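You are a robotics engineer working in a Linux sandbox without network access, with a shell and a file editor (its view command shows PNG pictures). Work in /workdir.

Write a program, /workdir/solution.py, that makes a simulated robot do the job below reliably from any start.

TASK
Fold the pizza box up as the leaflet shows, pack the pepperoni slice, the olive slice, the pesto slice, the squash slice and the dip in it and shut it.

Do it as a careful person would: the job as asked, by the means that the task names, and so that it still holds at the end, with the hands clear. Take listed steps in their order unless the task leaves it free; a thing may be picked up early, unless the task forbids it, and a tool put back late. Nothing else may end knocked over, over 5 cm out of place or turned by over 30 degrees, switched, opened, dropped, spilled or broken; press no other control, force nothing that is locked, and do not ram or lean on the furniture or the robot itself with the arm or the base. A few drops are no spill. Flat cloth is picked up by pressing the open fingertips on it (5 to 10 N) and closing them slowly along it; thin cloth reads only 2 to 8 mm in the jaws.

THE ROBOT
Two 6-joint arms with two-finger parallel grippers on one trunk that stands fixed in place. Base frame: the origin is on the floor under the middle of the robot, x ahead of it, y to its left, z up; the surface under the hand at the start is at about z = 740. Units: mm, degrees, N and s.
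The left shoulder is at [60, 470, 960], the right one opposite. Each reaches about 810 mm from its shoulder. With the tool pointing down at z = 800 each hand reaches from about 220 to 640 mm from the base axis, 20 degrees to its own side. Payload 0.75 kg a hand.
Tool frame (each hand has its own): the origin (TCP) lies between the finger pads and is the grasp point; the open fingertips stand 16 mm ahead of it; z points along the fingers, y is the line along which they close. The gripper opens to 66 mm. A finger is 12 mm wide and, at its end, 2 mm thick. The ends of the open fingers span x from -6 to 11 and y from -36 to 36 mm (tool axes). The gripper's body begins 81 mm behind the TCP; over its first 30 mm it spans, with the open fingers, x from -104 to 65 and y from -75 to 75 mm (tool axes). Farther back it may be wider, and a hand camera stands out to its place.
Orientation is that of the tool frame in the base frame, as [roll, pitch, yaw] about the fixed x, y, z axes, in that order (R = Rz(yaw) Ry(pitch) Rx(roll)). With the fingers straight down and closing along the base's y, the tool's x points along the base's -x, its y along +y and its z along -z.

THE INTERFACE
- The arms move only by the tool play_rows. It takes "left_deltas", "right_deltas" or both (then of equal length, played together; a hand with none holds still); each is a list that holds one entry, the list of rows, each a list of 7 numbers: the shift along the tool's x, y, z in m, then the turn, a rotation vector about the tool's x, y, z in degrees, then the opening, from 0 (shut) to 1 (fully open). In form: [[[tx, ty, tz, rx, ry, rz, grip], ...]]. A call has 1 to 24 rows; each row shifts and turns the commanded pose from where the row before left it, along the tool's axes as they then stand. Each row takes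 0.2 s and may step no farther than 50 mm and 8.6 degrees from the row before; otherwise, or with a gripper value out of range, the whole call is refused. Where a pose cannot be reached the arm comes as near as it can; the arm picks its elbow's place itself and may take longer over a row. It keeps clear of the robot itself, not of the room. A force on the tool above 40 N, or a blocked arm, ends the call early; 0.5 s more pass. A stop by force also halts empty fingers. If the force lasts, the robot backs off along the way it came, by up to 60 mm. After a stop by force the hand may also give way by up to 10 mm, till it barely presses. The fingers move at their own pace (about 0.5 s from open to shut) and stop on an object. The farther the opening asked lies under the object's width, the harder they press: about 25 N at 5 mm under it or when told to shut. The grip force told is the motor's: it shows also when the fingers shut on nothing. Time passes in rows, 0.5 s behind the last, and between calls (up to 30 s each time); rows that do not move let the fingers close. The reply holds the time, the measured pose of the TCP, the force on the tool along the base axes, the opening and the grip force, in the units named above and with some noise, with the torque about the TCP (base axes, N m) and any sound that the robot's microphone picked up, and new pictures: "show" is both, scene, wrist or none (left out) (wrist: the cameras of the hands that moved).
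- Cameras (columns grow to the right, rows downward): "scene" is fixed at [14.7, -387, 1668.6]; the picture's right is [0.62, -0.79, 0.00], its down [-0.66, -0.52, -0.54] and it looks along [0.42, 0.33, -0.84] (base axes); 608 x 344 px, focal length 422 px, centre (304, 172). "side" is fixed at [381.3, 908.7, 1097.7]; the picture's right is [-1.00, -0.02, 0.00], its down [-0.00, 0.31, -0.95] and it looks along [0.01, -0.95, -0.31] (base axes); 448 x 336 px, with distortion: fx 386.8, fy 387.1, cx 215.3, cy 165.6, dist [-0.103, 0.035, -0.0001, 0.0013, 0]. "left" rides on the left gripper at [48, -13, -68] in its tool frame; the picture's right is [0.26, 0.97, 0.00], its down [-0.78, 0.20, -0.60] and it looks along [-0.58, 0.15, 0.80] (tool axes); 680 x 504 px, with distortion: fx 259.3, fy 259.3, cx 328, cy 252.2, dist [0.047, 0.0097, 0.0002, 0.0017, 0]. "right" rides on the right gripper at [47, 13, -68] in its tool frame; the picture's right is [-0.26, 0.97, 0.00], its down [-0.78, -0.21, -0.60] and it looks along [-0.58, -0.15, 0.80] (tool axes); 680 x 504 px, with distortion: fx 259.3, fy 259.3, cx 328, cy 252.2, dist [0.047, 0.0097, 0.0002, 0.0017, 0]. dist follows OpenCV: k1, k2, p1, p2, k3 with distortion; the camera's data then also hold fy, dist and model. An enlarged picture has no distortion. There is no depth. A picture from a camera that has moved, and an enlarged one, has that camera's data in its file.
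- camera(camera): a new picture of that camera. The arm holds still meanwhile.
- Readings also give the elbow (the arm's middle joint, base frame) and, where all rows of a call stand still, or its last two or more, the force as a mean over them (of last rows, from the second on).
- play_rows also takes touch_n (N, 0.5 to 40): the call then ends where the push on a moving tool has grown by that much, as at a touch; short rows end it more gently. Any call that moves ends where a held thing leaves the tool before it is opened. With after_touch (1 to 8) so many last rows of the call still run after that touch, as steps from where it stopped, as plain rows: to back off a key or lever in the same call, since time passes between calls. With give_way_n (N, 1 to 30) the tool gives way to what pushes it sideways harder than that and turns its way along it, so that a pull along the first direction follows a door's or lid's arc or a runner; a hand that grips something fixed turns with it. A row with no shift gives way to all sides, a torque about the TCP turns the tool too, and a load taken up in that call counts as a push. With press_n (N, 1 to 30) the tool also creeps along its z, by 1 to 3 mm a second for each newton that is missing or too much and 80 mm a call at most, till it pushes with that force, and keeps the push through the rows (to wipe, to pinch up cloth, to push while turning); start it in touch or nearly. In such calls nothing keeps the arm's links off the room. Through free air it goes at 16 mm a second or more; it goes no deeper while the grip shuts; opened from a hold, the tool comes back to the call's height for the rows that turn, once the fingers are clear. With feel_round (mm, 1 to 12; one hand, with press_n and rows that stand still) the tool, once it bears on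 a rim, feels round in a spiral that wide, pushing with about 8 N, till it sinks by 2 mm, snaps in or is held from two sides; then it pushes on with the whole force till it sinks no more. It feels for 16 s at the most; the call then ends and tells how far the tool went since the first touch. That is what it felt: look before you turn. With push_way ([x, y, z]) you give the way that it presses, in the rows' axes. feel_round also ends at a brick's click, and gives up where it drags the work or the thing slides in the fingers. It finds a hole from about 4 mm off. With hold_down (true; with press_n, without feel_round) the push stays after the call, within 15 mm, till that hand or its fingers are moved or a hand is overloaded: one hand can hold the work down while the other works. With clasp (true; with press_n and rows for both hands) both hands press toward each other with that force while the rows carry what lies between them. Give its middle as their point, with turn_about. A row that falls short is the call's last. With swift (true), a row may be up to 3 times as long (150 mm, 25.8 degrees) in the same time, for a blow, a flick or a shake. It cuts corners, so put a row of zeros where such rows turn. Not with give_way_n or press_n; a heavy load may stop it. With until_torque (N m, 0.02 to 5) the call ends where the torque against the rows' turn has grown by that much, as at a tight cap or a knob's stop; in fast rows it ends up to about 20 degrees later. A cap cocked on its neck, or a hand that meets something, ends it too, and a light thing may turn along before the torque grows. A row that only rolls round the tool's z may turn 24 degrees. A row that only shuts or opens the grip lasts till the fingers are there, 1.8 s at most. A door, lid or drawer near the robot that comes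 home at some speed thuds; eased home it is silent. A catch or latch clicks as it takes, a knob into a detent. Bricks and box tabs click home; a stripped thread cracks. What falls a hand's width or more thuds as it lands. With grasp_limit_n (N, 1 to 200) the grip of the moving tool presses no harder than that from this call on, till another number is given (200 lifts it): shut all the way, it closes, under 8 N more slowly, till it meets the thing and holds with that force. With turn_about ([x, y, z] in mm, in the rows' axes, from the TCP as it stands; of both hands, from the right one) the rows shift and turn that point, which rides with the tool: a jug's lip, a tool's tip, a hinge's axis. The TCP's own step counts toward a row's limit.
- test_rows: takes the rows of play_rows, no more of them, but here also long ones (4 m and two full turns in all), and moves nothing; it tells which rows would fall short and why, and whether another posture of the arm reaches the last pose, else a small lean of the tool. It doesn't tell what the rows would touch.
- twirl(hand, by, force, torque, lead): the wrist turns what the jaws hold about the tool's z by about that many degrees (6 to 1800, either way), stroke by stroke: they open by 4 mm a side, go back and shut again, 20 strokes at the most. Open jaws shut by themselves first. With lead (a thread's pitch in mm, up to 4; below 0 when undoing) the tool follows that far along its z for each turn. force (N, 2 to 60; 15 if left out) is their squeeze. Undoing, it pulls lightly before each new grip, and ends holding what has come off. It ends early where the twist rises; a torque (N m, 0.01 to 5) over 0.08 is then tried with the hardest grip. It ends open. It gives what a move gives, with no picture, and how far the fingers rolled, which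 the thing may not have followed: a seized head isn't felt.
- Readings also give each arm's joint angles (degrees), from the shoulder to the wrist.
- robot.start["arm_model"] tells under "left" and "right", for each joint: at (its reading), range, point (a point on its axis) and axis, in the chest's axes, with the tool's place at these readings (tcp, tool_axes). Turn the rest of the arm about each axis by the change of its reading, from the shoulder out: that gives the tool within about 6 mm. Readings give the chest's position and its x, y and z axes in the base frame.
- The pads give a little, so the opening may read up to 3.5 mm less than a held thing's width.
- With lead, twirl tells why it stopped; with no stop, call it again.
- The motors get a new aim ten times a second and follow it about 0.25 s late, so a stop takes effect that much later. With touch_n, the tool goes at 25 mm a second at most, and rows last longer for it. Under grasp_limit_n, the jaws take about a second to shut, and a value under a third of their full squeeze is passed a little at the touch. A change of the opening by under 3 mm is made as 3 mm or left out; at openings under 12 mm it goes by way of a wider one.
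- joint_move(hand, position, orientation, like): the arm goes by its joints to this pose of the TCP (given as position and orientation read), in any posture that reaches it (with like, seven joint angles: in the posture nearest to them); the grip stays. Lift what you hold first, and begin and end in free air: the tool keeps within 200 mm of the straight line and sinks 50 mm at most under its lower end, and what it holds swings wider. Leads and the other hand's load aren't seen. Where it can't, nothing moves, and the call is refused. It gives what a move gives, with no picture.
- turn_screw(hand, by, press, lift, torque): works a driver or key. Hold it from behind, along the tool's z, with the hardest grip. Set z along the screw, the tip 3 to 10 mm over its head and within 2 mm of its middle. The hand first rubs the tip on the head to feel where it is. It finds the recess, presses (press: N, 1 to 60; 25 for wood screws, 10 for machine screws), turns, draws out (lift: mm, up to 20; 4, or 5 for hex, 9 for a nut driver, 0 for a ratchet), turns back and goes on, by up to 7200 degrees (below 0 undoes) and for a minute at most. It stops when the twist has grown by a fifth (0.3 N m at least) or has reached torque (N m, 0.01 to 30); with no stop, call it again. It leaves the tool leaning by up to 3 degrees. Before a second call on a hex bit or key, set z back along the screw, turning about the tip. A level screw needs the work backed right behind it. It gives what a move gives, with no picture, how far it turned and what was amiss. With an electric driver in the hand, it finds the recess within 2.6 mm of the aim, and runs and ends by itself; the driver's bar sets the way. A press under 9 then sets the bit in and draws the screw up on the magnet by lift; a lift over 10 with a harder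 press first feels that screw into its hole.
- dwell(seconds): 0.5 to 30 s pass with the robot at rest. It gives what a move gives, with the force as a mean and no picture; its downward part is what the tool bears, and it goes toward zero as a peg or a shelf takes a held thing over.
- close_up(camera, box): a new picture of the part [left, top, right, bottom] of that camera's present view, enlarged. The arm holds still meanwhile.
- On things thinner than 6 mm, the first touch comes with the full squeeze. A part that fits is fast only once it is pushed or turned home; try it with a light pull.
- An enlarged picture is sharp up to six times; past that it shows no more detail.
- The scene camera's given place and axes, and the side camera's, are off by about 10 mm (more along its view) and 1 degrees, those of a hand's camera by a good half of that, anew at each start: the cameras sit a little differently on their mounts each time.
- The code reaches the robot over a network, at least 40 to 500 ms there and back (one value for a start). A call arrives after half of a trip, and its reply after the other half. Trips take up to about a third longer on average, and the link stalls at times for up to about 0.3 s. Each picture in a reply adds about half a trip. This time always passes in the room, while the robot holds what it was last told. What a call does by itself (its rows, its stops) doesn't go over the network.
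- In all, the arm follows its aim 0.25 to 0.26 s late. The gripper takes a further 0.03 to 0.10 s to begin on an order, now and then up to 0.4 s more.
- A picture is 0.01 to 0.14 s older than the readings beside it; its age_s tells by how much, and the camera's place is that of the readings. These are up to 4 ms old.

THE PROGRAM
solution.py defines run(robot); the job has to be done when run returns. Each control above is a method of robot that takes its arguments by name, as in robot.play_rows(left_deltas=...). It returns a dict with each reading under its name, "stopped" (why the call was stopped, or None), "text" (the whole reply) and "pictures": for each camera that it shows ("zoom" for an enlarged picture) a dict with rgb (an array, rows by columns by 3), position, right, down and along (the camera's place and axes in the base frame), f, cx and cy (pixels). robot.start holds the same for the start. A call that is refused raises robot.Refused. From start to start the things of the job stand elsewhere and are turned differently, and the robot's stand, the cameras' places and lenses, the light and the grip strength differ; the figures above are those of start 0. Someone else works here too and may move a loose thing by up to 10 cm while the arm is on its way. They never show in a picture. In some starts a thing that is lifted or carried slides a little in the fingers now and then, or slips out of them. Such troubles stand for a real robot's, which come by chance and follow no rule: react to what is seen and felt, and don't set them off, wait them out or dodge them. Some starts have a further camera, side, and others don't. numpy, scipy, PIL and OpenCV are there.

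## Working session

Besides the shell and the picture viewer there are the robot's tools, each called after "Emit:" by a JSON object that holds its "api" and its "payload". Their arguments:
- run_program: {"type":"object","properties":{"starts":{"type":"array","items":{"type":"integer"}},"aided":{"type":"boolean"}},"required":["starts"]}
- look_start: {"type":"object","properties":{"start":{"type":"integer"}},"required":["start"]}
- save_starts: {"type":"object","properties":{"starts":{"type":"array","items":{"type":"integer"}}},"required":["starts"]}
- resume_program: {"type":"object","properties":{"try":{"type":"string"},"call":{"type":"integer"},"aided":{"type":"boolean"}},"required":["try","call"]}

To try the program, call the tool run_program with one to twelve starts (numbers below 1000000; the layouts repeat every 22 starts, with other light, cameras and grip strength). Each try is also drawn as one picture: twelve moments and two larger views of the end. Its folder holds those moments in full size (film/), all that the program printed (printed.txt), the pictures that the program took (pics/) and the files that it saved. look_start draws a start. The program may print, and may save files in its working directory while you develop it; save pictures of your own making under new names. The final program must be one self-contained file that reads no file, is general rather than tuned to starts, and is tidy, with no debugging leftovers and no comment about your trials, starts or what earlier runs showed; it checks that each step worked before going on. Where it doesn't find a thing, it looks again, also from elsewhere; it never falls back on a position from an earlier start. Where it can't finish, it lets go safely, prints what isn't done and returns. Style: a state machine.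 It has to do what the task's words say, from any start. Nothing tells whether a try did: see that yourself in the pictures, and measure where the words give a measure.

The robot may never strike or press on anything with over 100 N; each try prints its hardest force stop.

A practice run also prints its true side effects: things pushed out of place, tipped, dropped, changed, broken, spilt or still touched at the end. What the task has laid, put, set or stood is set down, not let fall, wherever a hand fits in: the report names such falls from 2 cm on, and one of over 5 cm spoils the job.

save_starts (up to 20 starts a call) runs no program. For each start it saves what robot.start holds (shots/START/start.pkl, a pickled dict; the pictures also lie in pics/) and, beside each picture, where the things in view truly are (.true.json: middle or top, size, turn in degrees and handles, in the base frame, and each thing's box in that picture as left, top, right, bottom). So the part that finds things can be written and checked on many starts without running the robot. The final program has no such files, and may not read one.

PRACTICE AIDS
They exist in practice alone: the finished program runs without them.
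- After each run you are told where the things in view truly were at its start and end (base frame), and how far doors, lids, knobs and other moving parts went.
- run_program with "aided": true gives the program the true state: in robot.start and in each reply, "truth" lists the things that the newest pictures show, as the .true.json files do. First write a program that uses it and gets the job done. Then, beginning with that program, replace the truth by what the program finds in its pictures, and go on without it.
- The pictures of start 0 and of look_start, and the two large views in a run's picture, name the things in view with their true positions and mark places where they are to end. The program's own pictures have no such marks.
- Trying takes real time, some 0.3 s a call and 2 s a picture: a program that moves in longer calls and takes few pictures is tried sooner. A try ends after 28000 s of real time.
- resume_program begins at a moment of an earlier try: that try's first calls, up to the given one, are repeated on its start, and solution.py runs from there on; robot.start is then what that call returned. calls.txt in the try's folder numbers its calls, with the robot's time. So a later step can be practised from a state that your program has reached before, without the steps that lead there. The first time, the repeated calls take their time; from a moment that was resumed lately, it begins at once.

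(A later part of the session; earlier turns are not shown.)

```bash
cd /workdir; cat src/d_arms.py src/e_cal.py
```

```text
# ---------------------------------------------------------------- the arms

STIFFNESS = np.radians([43.0, 265.0, 227.0, 78.0, 37.0, 10.4])  # N m per degree
SAG = np.array([0.0, -0.92, -0.57, 0.0, 0.05, 0.0])  # degrees to aim past a joint's goal for its load
FRICTION = np.array([0.06, 0.7, 0.44, 0.2, 0.25, 0.3])  # degrees by which a moving joint trails
MOVING_JOINTS = [0, 1, 3, 4, 5, 6]
Way = namedtuple("Way", "tip axes jaw load contact")


def way(point, axes, gap=OPEN, finger=0, load=(0, 0, 0), jaw=None):
    """A waypoint: one fingertip (+1, -1; 0 is their middle) is at `point` and pushes with `load`."""
    point = np.array(point, float)
    return Way(point - finger * gap / 2 * axes[:, 1], axes, gap if jaw is None else jaw, np.array(load, float), point)


def between(a, b, share):
    mixed = [x + (y - x) * share for x, y in zip(a, b)]
    mixed[1] = a.axes @ turn(turn_of(a.axes.T @ b.axes) * share)
    return Way(*mixed)


def raised(target, height):
    """The waypoint without load, at this height or its own if that is greater."""
    return way([*target.tip[:2], max(target.tip[2], height)], target.axes, target.jaw)


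def tcp_of(target):
    return Frame(target.axes, target.tip - target.axes @ TCP_TO_TIP)


def read_frame(reply, hand):
    axes = Rotation.from_euler("xyz", reply[hand + "_orientation"], degrees=True).as_matrix()
    return Frame(axes, reply[hand + "_position"])


class Arm:
    """One arm, with the offsets of its joints, and aims that allow for their friction and give."""

    def __init__(self, name, start):
        self.name, self.side = name, -1.0 if name == "left" else 1.0
        model = start["arm_model"][name]
        self.shoulder = np.array(start["chest position"]) + model["point"][1]
        self.limits = np.array(model["range"])[MOVING_JOINTS].T + [[1], [-1]]
        self.offsets, self.sense, self.lever = np.zeros(6), np.zeros(6), np.ones(6)
        self.lag = np.stack([SAG, FRICTION], 1)
        self.doubt = [np.diag([0.2**2, (0.4 * friction)**2]) for friction in FRICTION]
        self.mount = read_frame(start, name).inverse @ Picture(start["pictures"][name]).frame
        self.read(start)
        self.command = read_frame(start, name)
        self.wanted = self.joints
        self.goal = way(self.tip(), self.tcp.axes, self.gap)

    def read(self, reply):
        told = np.array(reply[self.name + "_joint angles"])[MOVING_JOINTS]
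        self.joints = joints_for(self.shoulder, self.side, read_frame(reply, self.name), told)
        self.gap, self.squeeze = reply[self.name + "_gripper_width"], reply[self.name + "_grip_force"]

    def chain(self, joints):
        return chain(self.shoulder, self.side, joints)

    @property
    def tcp(self):
        return self.chain(self.joints + self.offsets)[0]

    def tip(self, finger=0):
        return self.tcp(TCP_TO_TIP + [0, finger * self.gap / 2, 0])

    def solve(self, target):
        joints = joints_for(self.shoulder, self.side, tcp_of(target), self.wanted + self.offsets)
        return np.clip(joints - self.offsets, *self.limits)

    def way_at(self, joints, jaw):
        tcp = self.chain(joints + self.offsets)[0]
        return way(tcp(TCP_TO_TIP), tcp.axes, jaw)

    def aim(self, target):
        """The pose to command so that the hand gets to this waypoint."""
        joints = self.solve(target)
        _, points, ways = self.chain(joints + self.offsets)
        torque, before = ((np.cross(w.contact - points, w.load) * ways).sum(1) / 1000 for w in (target, self.goal))
        moving = np.abs(joints - self.wanted).max() > 0.02
        self.sense = np.clip(self.sense + (joints - self.wanted if moving else (torque - before) / STIFFNESS) / 0.25, -1, 1)
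        self.wanted, self.goal = joints, target
        self.lever[1] = norm((points[3] - self.shoulder)[:2]) / 400
        lag = self.lever * (self.lag[:, 0] + self.lag[:, 1] * self.sense)
        return self.chain(np.clip(joints + lag + torque / STIFFNESS, *self.limits))[0]

    def learn(self):
        """Refine each joint's sag and friction from where the arm came to rest in free air."""
        error = self.wanted - self.joints
        for k in np.flatnonzero(np.abs(self.sense) == 1):
            effect, doubt = self.lever[k] * np.array([1, self.sense[k]]), self.doubt[k] + np.diag([0.1**2, 0])
            gain = doubt @ effect / (effect @ doubt @ effect + 0.1**2)
            self.lag[k] += gain * np.clip(error[k], -1, 1)
            self.doubt[k] = doubt - np.outer(gain, effect @ doubt)
        self.sense = np.where(np.abs(error) > 0.06, np.sign(error), self.sense)

    @property
    def miss(self):
        return norm(self.tip() - self.goal.tip)

    def row(self, pose, jaw):
        step = self.command.inverse @ pose
        self.command = pose
        return [float(x) for x in (*step.origin / 1000, *turn_of(step.axes), np.clip(jaw / OPEN, 0, 1))]


class Rig:
    """Both arms and the cameras."""

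    def __init__(self, robot):
        self.robot = robot
        self.left, self.right = Arm("left", robot.start), Arm("right", robot.start)
        self.arms = {"left": self.left, "right": self.right}

    def take(self, reply):
        for arm in self.arms.values():
            arm.read(reply)
        return reply

    def move(self, paths, step=25.0, swing=6.0, rest=0, by_joints=False, **options):
        """Move arms through lists of waypoints (`paths` maps arm to list), the lists in step with each other."""
        poses = {arm: [(arm.command, arm.goal.jaw)] for arm in paths}
        for k in range(max(map(len, paths.values()))):
            legs = {arm: (arm.goal, path[min(k, len(path) - 1)], arm.wanted) for arm, path in paths.items()}
            count = max(max(norm(b.tip - a.tip) / step, norm(turn_of(a.axes.T @ b.axes)) / swing, norm(b.load - a.load) / 5,
                            np.abs(arm.solve(b) - joints).max() / 8 * by_joints, 1) for arm, (a, b, joints) in legs.items())
            count = int(np.ceil(count - 1e-6))
            for arm, (a, b, joints) in legs.items():
                end = arm.solve(b)
                for share in np.arange(1, count + 1) / count:
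                    target = between(a, b, share)
                    if by_joints and share < 1:
                        target = arm.way_at(joints + (end - joints) * share, target.jaw)
                    poses[arm].append((arm.aim(target), target.jaw))
        return self.play(poses, rest, options)

    def play(self, poses, rest, options):
        rows = {arm: [] for arm in poses}
        for k in range(1, len(next(iter(poses.values())))):
            steps = {arm: path[k - 1][0].inverse @ path[k][0] for arm, path in poses.items()}
            count = int(max(max(norm(s.origin) / 48, norm(turn_of(s.axes)) / 8.4) for s in steps.values())) + 1
            for arm, s in steps.items():
                for share in np.arange(1, count + 1) / count:
                    pose = poses[arm][k - 1][0] @ Frame(turn(turn_of(s.axes) * share), s.origin * share)
                    rows[arm].append(arm.row(pose, poses[arm][k][1]))
        for path in rows.values():
            path += [[0.0] * 6 + path[-1][6:]] * rest
        for k in range(0, len(next(iter(rows.values()))), 24):
            deltas = {arm.name + "_deltas": [path[k:k + 24]] for arm, path in rows.items()}
            reply = self.take(self.robot.play_rows(**deltas, **options))
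            if reply["stopped"] or "out of reach" in reply["text"]:
                raise Trouble(f"a move was cut short: {reply['stopped'] or 'out of reach'}")
        return reply

    def jump(self, arm, target):
        """Go to a waypoint in free air by a move that also sets the commanded pose anew."""
        arm.wanted, arm.sense = arm.solve(target), np.zeros(6)
        arm.command = arm.aim(target)
        angles = Rotation.from_matrix(arm.command.axes).as_euler("xyz", degrees=True)
        self.take(self.robot.joint_move(hand=arm.name, position=arm.command.origin.tolist(), orientation=angles.tolist(),
                                        like=np.insert(arm.wanted, 2, 0).tolist()))

    def travel(self, targets, height=100.0):
        """Take hands (`targets` maps arm to waypoint) up to a clear height, across and down."""
        paths = {}
        for arm, target in targets.items():
            top = TABLE_Z + height
            paths[arm] = [raised(arm.goal, top), raised(target, top), target]
        self.move(paths, step=40, swing=8, rest=1, by_joints=True)
        self.check(*targets)

    def check(self, *arms):
        for arm in arms:
            if arm.miss > 25:
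                raise Trouble(f"the {arm.name} hand did not get to its place")
            arm.learn()

    def settle(self, arm, within=1.0):
        for _ in range(3):
            if arm.miss > within:
                self.move({arm: [arm.goal]}, rest=1)
                self.check(arm)

    def look(self, arm):
        picture = Picture(self.robot.camera(camera=arm.name)["pictures"][arm.name], arm.tcp @ arm.mount)
        picture.block_fingers(arm.mount, arm.gap)
        return picture


# ------------------------------------------------------------- calibration

# Left-hand views of the blank: x, y, height, facing, tilted toward, tilt.  The right hand's are mirrored.
SURVEY = ((290, 40, 290, 0, 0, 0), (330, 130, 110, -45, 150, 15), (420, 230, 130, -100, -30, 15),
          (320, 250, 140, -70, 60, 25), (480, 130, 100, -125, -50, 20), (400, 30, 120, 60, -80, 25))
PARKED = (330, 330, 200, -20, 0, 0)


def station(arm, x, y, height, facing, toward, tilt):
    mirror = -arm.side
    return way([x, mirror * y, TABLE_Z + height], hand_axes(mirror * facing, mirror * toward, tilt))


class Survey:
    """Views of the flat blank, which give the joints' offsets, the cameras' mounts and the blank's place."""

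    def __init__(self, arms, place):
        self.arms, self.views, self.rough, self.place = arms, [], place, place
        self.given = {arm: arm.mount for arm in arms}
        self.mounts = {arm: (np.zeros(6), np.diag(1 / np.square([0.5] * 3 + [5.0] * 3))) for arm in arms}
        self.x = np.zeros(3 + 12 * len(arms))

    def add(self, arm, joints, picture):
        self.views.append([arm, joints, picture, None])
        self.mounts[arm] = fit_mount([p for a, _, p, _ in self.views if a is arm], self.given[arm])
        self.match(self.views[-1], 4.0)
        self.solve()

    def match(self, view, doubt):
        arm, joints, picture, _ = view
        picture.frame = arm.chain(joints + arm.offsets)[0] @ arm.mount
        starts = [(self.place, guess) for guess in np.vstack([np.zeros(3), np.eye(3) * doubt, -np.eye(3) * doubt])]
        fit = best_fit(fit_box(picture, place, {}, (4, 15), reaches=(30, 20, 12, 8, 4, 3, 3), guess=guess)
                       for place, guess in starts + [(search_blank(picture), ())])
        view[3] = None
        if fit and len(fit.agree) > max(40, len(fit.expected) / 2):
            noise = np.linalg.inv(fit.information)[:6, :6] + np.diag(np.square([0.12] * 3 + [0.6] * 3))
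            view[3] = fit.seen.inverse @ picture.frame, np.linalg.cholesky(np.linalg.inv(noise)).T

    def unpack(self, x):
        own = {arm: x[3 + 12 * k:15 + 12 * k] for k, arm in enumerate(self.arms)}
        return own, corrected(self.rough, [0, 0, *x[:3], 0])

    def misfits(self, x):
        """How far each view lies from the model, in units of its own noise."""
        own, place = self.unpack(x)
        rows = []
        for arm, joints, _, (in_box, weight) in (view for view in self.views if view[3]):
            camera = arm.chain(joints + own[arm][:6])[0] @ corrected(self.given[arm], own[arm][6:])
            found = place @ in_box
            rows.append(weight @ np.concatenate([turn_of(camera.axes @ found.axes.T), camera.origin - found.origin]))
        return np.reshape(rows, (-1, 6))

    def solve(self):
        def residual(x, trust):
            terms = [x[:3] / [3, 20, 20], (self.misfits(x) * trust[:, None]).ravel()]
            for arm, y in self.unpack(x)[0].items():
                terms += [y[:6] / 2.5, np.linalg.cholesky(self.mounts[arm][1]).T @ (y[6:] - self.mounts[arm][0])]
            return np.concatenate(terms)

        for tolerance in (30, 6, 2, 2):
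            trust = 1 / np.sqrt(1 + np.mean(self.misfits(self.x)**2, 1) / tolerance**2)
            self.x = least_squares(residual, self.x, args=(trust,), method="lm", max_nfev=80).x
        own, self.place = self.unpack(self.x)
        for arm, y in own.items():
            arm.offsets, arm.mount = y[:6], corrected(self.given[arm], y[6:])
            arm.goal = arm.way_at(arm.wanted, arm.goal.jaw)

    def finish(self):
        """Match all views anew; returns how many of each arm's views agree with the result."""
        for view in self.views:
            self.match(view, 1.0)
        self.solve()
        good = np.mean(self.misfits(self.x)**2, 1) < 6
        owners = [view[0] for view in self.views if view[3]]
        return {arm: sum(ok for ok, owner in zip(good, owners) if owner is arm) for arm in self.arms}
```

```bash
cd /workdir; cat src/f_fold.py src/g_food.py
```

```text
# ----------------------------------------------------------------- folding

OUTER, INNER_FINGER = 1, -1
HOLD_N, PINCH_N = 18.0, 16.0
KEPT_SHARE, SPRING = 0.6, 14.0  # a crease keeps this share of its fold beyond so many degrees
CREASE_STIFFNESS = 2.0  # N mm per degree, of a crease as long as the box


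class Stance:
    """How a hand stands to a crease: x points out along the flat flap, y along the crease, z up."""

    def __init__(self, box, point, outward, facing, pitch=0.0):
        self.frame = box @ Frame(rot_z(outward), [*point, 0])
        facing = wrap(facing - outward)
        self.axes, self.outer = hand_axes(facing, facing + 180, pitch), -np.sign(facing)
        self.corner = 5 * abs(sin(pitch))

    def at(self, finger, x, z, roll=0.0, gap=OPEN, load=(0, 0, 0), y=0.0, jaw=None):
        """A waypoint for the outer or inner fingertip; a positive roll leans the hand outward."""
        return way(self.frame([x, y, z + self.corner]), self.frame.axes @ rot_y(roll) @ self.axes, gap,
                   finger * self.outer, self.frame.axes @ load, jaw)

    def tip(self, arm, finger):
        return self.frame.inverse(arm.tip(finger * self.outer)) - [0, 0, self.corner]


def away(arm):
    """The facing that turns a hand's bulky side away from the other hand."""
    return -90.0 * arm.side


def pinch_up(rig, arm, stance, width, angle, squeeze):
    """Lift a flat flap by its edge, against the other fingertip pressed down behind the crease.

    The outer fingertip starts on the table; the hand rolls its weight onto the inner one while it closes.
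    An edge that lies on the table slips early, so it is first lifted a little and eased down again:
    it then hovers, and the second pinch gets under it.
    """
    table, down, span = -CARD / 2, np.array([0, 0, -1.0]), min(OPEN, width + 16)
    rig.travel({arm: stance.at(OUTER, width + 5, 15, 4, span)}, 0)
    rig.settle(arm)
    for folds in ((3, 6, 8, 6, 3, 1, 0, -1), range(4, angle + 1, 4)):
        path = [stance.at(OUTER, width + out, table, 3.5, span, force * down)
                for out, force in ((3.5, 0), (3.5, 4), (-1, 4), (-1, PINCH_N))]
        for k in range(1, 8):
            roll, jaw = 3.5 - 0.55 * k, span - 2.4 * k
            gap = max(jaw, span - 8)
            path.append(stance.at(OUTER, width - 2, max(table, CARD / 2 - gap * sin(roll)), roll, gap, PINCH_N * down, jaw=jaw))
        rig.move({arm: path}, step=6, rest=1, grasp_limit_n=10)
        NOTE("scan", arm, stance)
        pivot, gap = stance.tip(arm, INNER_FINGER)[0], arm.gap
        if arm.squeeze > 3:
            path = []
            for fold in folds:
                x, z = gap - width + width * cos(fold), width * sin(fold)
                roll = -np.degrees(np.arctan2(z, x))
                path.append(stance.at(INNER_FINGER, pivot, CARD / 2, roll, np.hypot(x, z), PINCH_N * down, jaw=gap - 12))
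            rig.move({arm: path}, grasp_limit_n=squeeze)
            NOTE("pinch%d" % squeeze, arm, stance)
        rig.move({arm: [stance.at(INNER_FINGER, pivot, CARD / 2, roll, gap, jaw=arm.goal.jaw),
                        stance.at(INNER_FINGER, pivot, 4, roll, span), stance.at(INNER_FINGER, pivot, 5, roll, span)]})
    rig.move({arm: [stance.at(INNER_FINGER, pivot, 35, roll / 2)]}, step=15, swing=8)


def push_arc(stance, width, roll, fold, loaded=True):
    """The waypoint at which the outer finger holds a flap at this angle."""
    face, radius = 82.0 - roll, width - 16
    along, normal = np.array([cos(fold), 0, sin(fold)]), np.array([-sin(fold), 0, cos(fold)])
    if fold < face:
        under = min((width * sin(fold) + CARD / 2) / sin(face), 4 + 12 * fold / face)
        tip, radius = width * along - under * np.array([cos(face), 0, sin(face)]), width
    else:
        tip = radius * along - CARD / 2 * normal
    load = CREASE_STIFFNESS * (0.4 * fold + 8) / radius * normal - 3 * max(0, 1 - fold / face) * along
    return stance.at(OUTER, tip[0], tip[2], roll, load=load * loaded)


def push_over(rig, arm, stance, width, roll, start, deepest, linger=0):
    """Get a fingertip under a raised flap and fold it over; returns how far it went."""
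    first = push_arc(stance, width, roll, start, loaded=False)
    x, _, z = stance.frame.inverse(first.contact) - [0, 0, stance.corner]
    on_table = np.array([0, 0, -3.0 * (z < 1)])
    outside = max(x, width * cos(start) - (width * sin(start) - z) * sin(roll)) + 10
    rig.move({arm: [stance.at(OUTER, outside, z + 30, roll)]}, step=30, swing=8)
    path = [stance.at(OUTER, outside, z, roll, load=on_table), stance.at(OUTER, x + 2, z, roll, load=on_table)]
    path += [push_arc(stance, width, roll, fold) for fold in np.linspace(start, deepest, int((deepest - start) / 8) + 2)]
    rig.move({arm: path}, step=8, rest=1)
    if linger:
        rig.take(rig.robot.dwell(seconds=linger))
    x, _, z = stance.tip(arm, OUTER)
    reached = np.degrees(np.arctan2(z, x)) + np.degrees(CARD / 2 / np.hypot(x, z))
    NOTE("over %.0f" % reached, arm, stance)
    path = [push_arc(stance, width, roll, fold, fold > 100) for fold in np.linspace(deepest, 80, 5)[1:]]
    rig.move({arm: path + [stance.at(OUTER, 20, width, roll), stance.at(OUTER, 25, width + 20, roll)]})
    return reached


def ear_point(end, fold, radius, off):
    """A point beside an ear, and the ear's outer normal; `end` is the sign of y toward which it sticks out."""
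    along, normal = np.array([-sin(fold), end * cos(fold), 0]), np.array([cos(fold), end * sin(fold), 0])
    return radius * along + off * normal, normal


def start_ear(rig, arm, stance, end, start):
    """Push an ear round with the outer fingertip, low down so that its wall stays upright."""
    def at(fold, clear=0.0, z=8.0):
        (x, y, _), normal = ear_point(end, fold, 42, clear + 1 + 5 * sin(fold))
        return stance.at(OUTER, x, z, 12, load=-normal * (clear == 0) * (0.4 * fold + 8) / 42, y=y)

    path = [at(start, 10, 65), at(start, 10)] + [at(fold) for fold in np.linspace(start, 115, 9)[1:]]
    for k in range(0, len(path), 2):
        rig.move({arm: path[k:k + 2]}, step=12)
        NOTE("ear1", arm, stance)
    rig.move({arm: [at(80, 1), at(50, 8), at(45, 8, 65)]}, step=20)


def wrap_ear(rig, arm, stance, end, start, final_gap, linger):
    """Sweep the inner finger round a half-folded ear, then squeeze the ear against its wall."""
    radius, height = 38.0, 22.0

    def at(fold, clear=0.0, z=height):
        (x, y, _), normal = ear_point(end, fold, radius, clear + np.interp(fold, [100, 165], [11, 1]))
        gap = np.clip(8 - x, 30 if fold < 100 else 16, OPEN)
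        return stance.at(INNER_FINGER, x, z, 0, gap, -normal * (clear == 0) * (0.4 * fold + 8) / radius, y)

    path = [at(start, 10, 70), at(start, 10)] + [at(fold) for fold in np.linspace(start, 150, 7)[1:]]
    for k in range(0, len(path), 2):
        rig.move({arm: path[k:k + 2]}, step=12)
        NOTE("ear2", arm, stance)
    rig.move({arm: [stance.at(OUTER, CARD / 2, height, 0, final_gap, y=-end * radius)]}, step=12, rest=int(linger * 5),
             grasp_limit_n=12)
    NOTE("ear", arm, stance)
    rig.move({arm: [at(135), at(110, 0.1), at(85, 2), at(75, 4), at(75, 4, 70)]}, step=15)


def raise_front(rig, arm, stance):
    """Wedge the outer finger under the inner wall's raised edge and stand the front wall up."""
    roll, table = 35, -CARD / 2
    rig.move({arm: [stance.at(OUTER, 118, 25, roll)]}, step=30, swing=8)
    path = [stance.at(OUTER, 118, table, roll, load=(0, 0, -3)), stance.at(OUTER, 100, table, roll, load=(0, 0, -3)),
            stance.at(OUTER, 85, 2, roll, load=(-1, 0, 0)), stance.at(OUTER, 50, 6, roll, load=(-1, 0, 1))]
    for fold in np.arange(20, 93, 12):
        normal = np.array([-sin(fold), 0, cos(fold)])
        path.append(stance.at(OUTER, 38 * cos(fold) + 1, 38 * sin(fold), np.interp(fold, [20, 92], [roll, 15]),
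                              load=CREASE_STIFFNESS * (0.4 * fold + 8) / 38 * normal))
    for k in range(0, len(path), 2):
        rig.move({arm: path[k:k + 2]}, step=8)
        NOTE("front", arm, stance)
    rig.move({arm: [stance.at(OUTER, 25, 30, 25), stance.at(OUTER, 50, 30, 30), stance.at(OUTER, 85, 70, 20),
                    stance.at(OUTER, 90, 115, 20)]})


def brace_wall(rig, arm, stance, force):
    """Press one fingertip on the floor and draw a side wall upright with the other."""
    roll, load = -6.5, (0, 0, -force)
    rig.travel({arm: stance.at(INNER_FINGER, -47, 62, roll)}, 85)
    rig.move({arm: [stance.at(INNER_FINGER, -49, 25, roll), stance.at(INNER_FINGER, -54, 5, roll),
                    stance.at(INNER_FINGER, -54, CARD / 2, roll), stance.at(INNER_FINGER, -54, CARD / 2, roll, load=load)]}, step=15)
    rig.move({arm: [stance.at(INNER_FINGER, -54, CARD / 2, roll, 55, load, jaw=46)]}, rest=4, grasp_limit_n=5)
    NOTE("brace", arm, stance)


def unbrace_wall(rig, arm, stance):
    rig.move({arm: [stance.at(INNER_FINGER, -54, CARD / 2, -6.5, 55), stance.at(INNER_FINGER, -54, 4, -6.5),
                    stance.at(INNER_FINGER, -49, 20, -3), stance.at(INNER_FINGER, -47, 70, 0)]})


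def crease_moment(fold):
    """What a crease as long as the box takes at this angle when it is first folded, in N mm."""
    return np.interp(fold, [0, 15, 40, 90], [0, 150, 150, 90])


def roll_inner_wall(rig, arm, stance, start):
    """Push the inner wall over the top and down with the inner finger, and squeeze it against the front wall."""
    def at(front, top, inner, radius, roll):
        angles = np.cumsum([front, top, inner])
        normal = np.array([-sin(angles[2]), 0, cos(angles[2])])
        x, _, z = [50.5, 5.8, radius] @ np.stack([cos(angles), 0 * angles, sin(angles)], 1) - normal
        x += 2 * np.clip((200 - angles[2]) / 40, 0, 1)
        gap = np.clip((8 - x) / cos(roll), 14, OPEN) if inner > 25 else OPEN
        moment = crease_moment(inner) if inner > 25 else 20 if top < 10 else crease_moment(top) * radius / (radius + 5)
        return stance.at(INNER_FINGER, x, z, roll, gap, normal * moment / radius)

    stages = ((90, 8, 10, 16, 20), (92, 20, 18, 16, 20), (92, 40, 20, 16, 20), (92, 60, 20, 17, 20),
              (92, 80, 22, 18, 20), (91, 98, 24, 19, 18),
              (90, 98, 35, 20, 15), (90, 98, 48, 21, 12), (90, 95, 60, 22, 8), (90, 92, 75, 23, 4))
    outside = 50.5 * cos(start[0]) + 57 * cos(sum(start)) + 16
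    path = [stance.at(INNER_FINGER, outside, z, 20) for z in (110, 66)] + [at(*stage) for stage in stages]
    for target in path:
        rig.move({arm: [target]}, step=10)
    NOTE("wrap", arm, stance)
    rig.move({arm: [double_wall(stance, 0)]}, rest=8, grasp_limit_n=20)
    NOTE("home", arm, stance)


def double_wall(stance, jaw, roll=0.0):
    """The waypoint at which the fingers lie either side of the doubled front wall."""
    return stance.at(0, -2.9, 26, roll, max(jaw, 7), jaw=jaw)


def square_wall(rig, arm, stance):
    """Push a side wall upright, so that it settles as steeply as its crease allows."""
    rig.travel({arm: stance.at(OUTER, 24, 62, 0, 60)}, 80)
    rig.move({arm: [stance.at(OUTER, 22, 30, 0, 60), stance.at(OUTER, -1.5, 30, 0, 60, (-1.5, 0, 0))]}, step=15)
    NOTE("square", arm, stance)
    rig.move({arm: [stance.at(OUTER, 18, 30, 0, 60), stance.at(OUTER, 18, 70, 0, 60)]}, step=10)




WALL_HEIGHT, LID_LENGTH = 50.8, 183.0


def lift_lid(rig, arm, stance, flap):
    """Take the lid by its flap and lift it so far that the back crease keeps it off the table."""
    def at(lift, jaw, radius=22.0):
        lean, reach = min(lift + flap, 120), WALL_HEIGHT + LID_LENGTH
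        return stance.at(0, reach * cos(lift) + radius * cos(lean), reach * sin(lift) + radius * sin(lean), 90 - lean, jaw)

    rig.travel({arm: at(0, 36, 70)}, 85)
    rig.move({arm: [at(0, 36)]}, step=15)
    rig.move({arm: [at(0, 0)]}, rest=5, grasp_limit_n=12)
    NOTE("gripped", arm, stance)
    rig.move({arm: [at(lift, 0) for lift in range(5, 56, 5)]})
    rig.take(rig.robot.dwell(seconds=8))
    NOTE("lifted", arm, stance)
    rig.move({arm: [at(lift, 0) for lift in (48, 40, 32, 24, 18)] + [at(18, 36)] * 3 + [at(18, 36, 70)]})


def behind_lid(stance, wall, lid, radius, off=0.0, force=0.0):
    """The waypoint at which the shut fingertips bear on the lid's outer face, `radius` from the lid's crease."""
    along, normal = np.array([cos(wall + lid), 0, sin(wall + lid)]), np.array([-sin(wall + lid), 0, cos(wall + lid)])
    x, _, z = WALL_HEIGHT * np.array([cos(wall), 0, sin(wall)]) + radius * along - (CARD / 2 + 2 + off) * normal
    return stance.at(0, x, z, 45, 3, force * normal)


def get_under_lid(rig, arm, stance, wall, lid):
    """Bring the shut fingertips from behind to under the lid's far end."""
    under = behind_lid(stance, wall, lid, 158, 8)
    outside = way(behind_lid(stance, wall, lid, 225, 12).tip, under.axes, 3)
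    rig.travel({arm: raised(outside, TABLE_Z + 15)}, 135)
    rig.move({arm: [raised(target, TABLE_Z + 8) for target in (outside, behind_lid(stance, wall, lid, 158, 22))]}, step=15)
    NOTE("under", arm, stance)


def stand_lid_up(rig, arm, stance, wall):
    """Push the lid up from behind till the back wall stands against the ears."""
    rig.move({arm: [behind_lid(stance, angle, 0, 158, force=0.8) for angle in np.linspace(wall, 90, 13)]
              + [behind_lid(stance, 90, 7, 155, force=0.8)]}, rest=5)
    NOTE("upright", arm, stance)


def let_lid_down(rig, arm, stance):
    rig.move({arm: [behind_lid(stance, wall, 0, 158) for wall in range(84, 19, -8)] + [behind_lid(stance, 20, 0, 230, 10)]})


def on_front_wall(box, lean, height=0.0, force=0.0, v=-91.0):
    """The waypoint at which the open fingertips stand on the front wall, the hand leaning to the front."""
    axes = box.axes @ hand_axes(-90, 90, lean)
    return way(box([0, v, WALL_HEIGHT + CARD / 2 + height]) + 5 * axes[:, 0], axes, load=-force * UP)


# ---------------------------------------------------------------- the food

BOARD, SLICE, TUB = (300.0, 176.0, 10.0), (70.0, 52.0, 18.0), (51.0, 51.0, 21.0)
CRUST, WOOD = (140, 80, 48), (135, 110, 85)
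Food = namedtuple("Food", "size ground topping radii spots")
FOODS = {
    "pepperoni slice": Food(SLICE, (185, 130, 75), (120, 48, 45), (-1, 9.2), ((-13, 10), (16, 11), (-12, -12), (16, -10))),
    "olive slice": Food(SLICE, (165, 137, 90), (50, 44, 40), (2.2, 5.6),
                        ((-21, 14), (-6, 13), (9, 13), (20, 13), (-19, -1), (-5, 1), (9, -1), (23, 1),
                         (-21, -15), (-7, -16), (9, -14), (21, -14))),
    "pesto slice": Food(SLICE, (105, 117, 53), (188, 171, 140), (-1, 5.3), ((-13, 11), (14, 11), (-12, -10), (16, -9))),
    "squash slice": Food(SLICE, (182, 136, 68), (168, 87, 37), (-1, 6),
                         ((-20, 11), (0, 12), (21, 12), (-20, -12), (1, -12), (21, -11))),
    "dip": Food(TUB, WOOD, (208, 195, 175), (-1, 25.5), ((0, 0),)),
}
MISFIT = 0.58
CAST = np.array([0.42, 0.6, 1.8])  # an overall shift of the tones by this much rules a match out


def tones(colours):
    """Red against green, green against blue, and brightness."""
    red, green, blue = np.moveaxis(np.log(np.asarray(colours, np.float32) + 8), -1, 0)
    return np.stack([1.5 * (red - green), 1.5 * (green - blue), (red + green + blue) / 3], -1)


def top_view(food, cell):
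    """How a food looks from above, long side along x."""
    half = np.array(food.size[:2]) / 2 + (5 if food.size == TUB else -1)
    points = grid(*half, cell)[..., :2]
    colours = np.full(points.shape[:2] + (3,), food.ground, np.float32)
    for spot in food.spots:
        distance = np.linalg.norm(points - spot, axis=-1)
        colours[(distance > food.radii[0]) & (distance < food.radii[1])] = food.topping
    if food.size == SLICE:
        colours[np.any(np.abs(points) > (31.7, 23.3), -1)] = CRUST
    return tones(cv2.GaussianBlur(colours, (0, 0), 2.0 / cell, borderType=cv2.BORDER_REPLICATE))


def match_food(picture, food, place, span, yaws, cell):
    """The best match for a food within `span` of a place under it: its misfit (0 is perfect) and its place."""
    look = top_view(food, cell)
    tone, (height, width) = look.mean((0, 1)), look.shape[:2]
    ramps = [ramp / np.sqrt(np.mean(ramp**2)) for ramp in np.float32(grid(width // 2, height // 2, 1)).transpose(2, 0, 1)[:2]]
    look -= tone
    look[..., 2] -= sum(ramp * np.mean(ramp * look[..., 2]) for ramp in ramps)
    contrast = np.sqrt((look**2).sum(-1).mean())
    points = grid(span + width * cell / 2, span + height * cell / 2, cell) + UP * food.size[2]
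    middles = np.s_[height // 2:-(height // 2), width // 2:-(width // 2)]
    best = (np.inf, place)

    def local_mean(image):
        return cv2.blur(image.astype(np.float32), (width, height))[middles]

    for yaw in yaws:
        frame = corrected(place, [0, 0, yaw, 0, 0, 0])
        ahead = picture.frame.inverse(frame(points))
        pixels = picture.project(ahead)
        shown = picture.shows(pixels) & (ahead[..., 2] > 30)
        image = (tones(cv2.GaussianBlur(picture.colours(pixels), (0, 0), 1.6 / cell)) - tone) * shown[..., None]
        cast = local_mean(image)
        shade = sum((cv2.matchTemplate(image[..., 2].copy(), ramp, cv2.TM_CCORR) / ramp.size)**2 for ramp in ramps)
        spread = np.sqrt(np.maximum(local_mean((image**2).sum(-1)) - (cast**2).sum(-1) - shade, 1e-4))
        likeness = cv2.matchTemplate(image, look, cv2.TM_CCORR) / (width * height * spread * contrast)
        misfit = 1 - likeness + ((cast / CAST)**2).sum(-1) + 0.3 * np.log(spread / contrast)**2 + 1 - local_mean(shown)
        at = np.unravel_index(np.argmin(misfit), misfit.shape)
        if misfit[at] < best[0]:
            best = float(misfit[at]), Frame(frame.axes, frame(points[middles][at] * [1, 1, 0]))
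    return best


def find_food(picture, food, place, span):
    """Search coarsely in all turns, then finely; returns the misfit and the place."""
    turns = ([0], [0]) if food.size == TUB else (range(-180, 180, 8), np.arange(-7.5, 8, 1.5))
    place = match_food(picture, food, place, span, turns[0], 2.0)[1]
    misfit, place = match_food(picture, food, place, 6, turns[1], 0.7)
    return misfit, Frame(rot_z(wrap(place.yaw, 180)), place.origin)


def search_board(picture):
    top = [block_corners(BOARD)[[1, 3, 7, 5]]]
    place = search(picture, top, Frame(origin=[430, -340, TABLE_Z]), (170, 130), range(-45, 46, 5))[1]
    return search(picture, top, place, (10, 10), range(-4, 5), 2.5)


def at_food(place, height, jaw=OPEN):
    """The waypoint at which the fingertips lie either side of a food, so far above what it stands on."""
    return way(place([-np.tan(np.radians(10)) * (height - 8), 0, height]), place.axes @ hand_axes(0, 0, 10), jaw)
```

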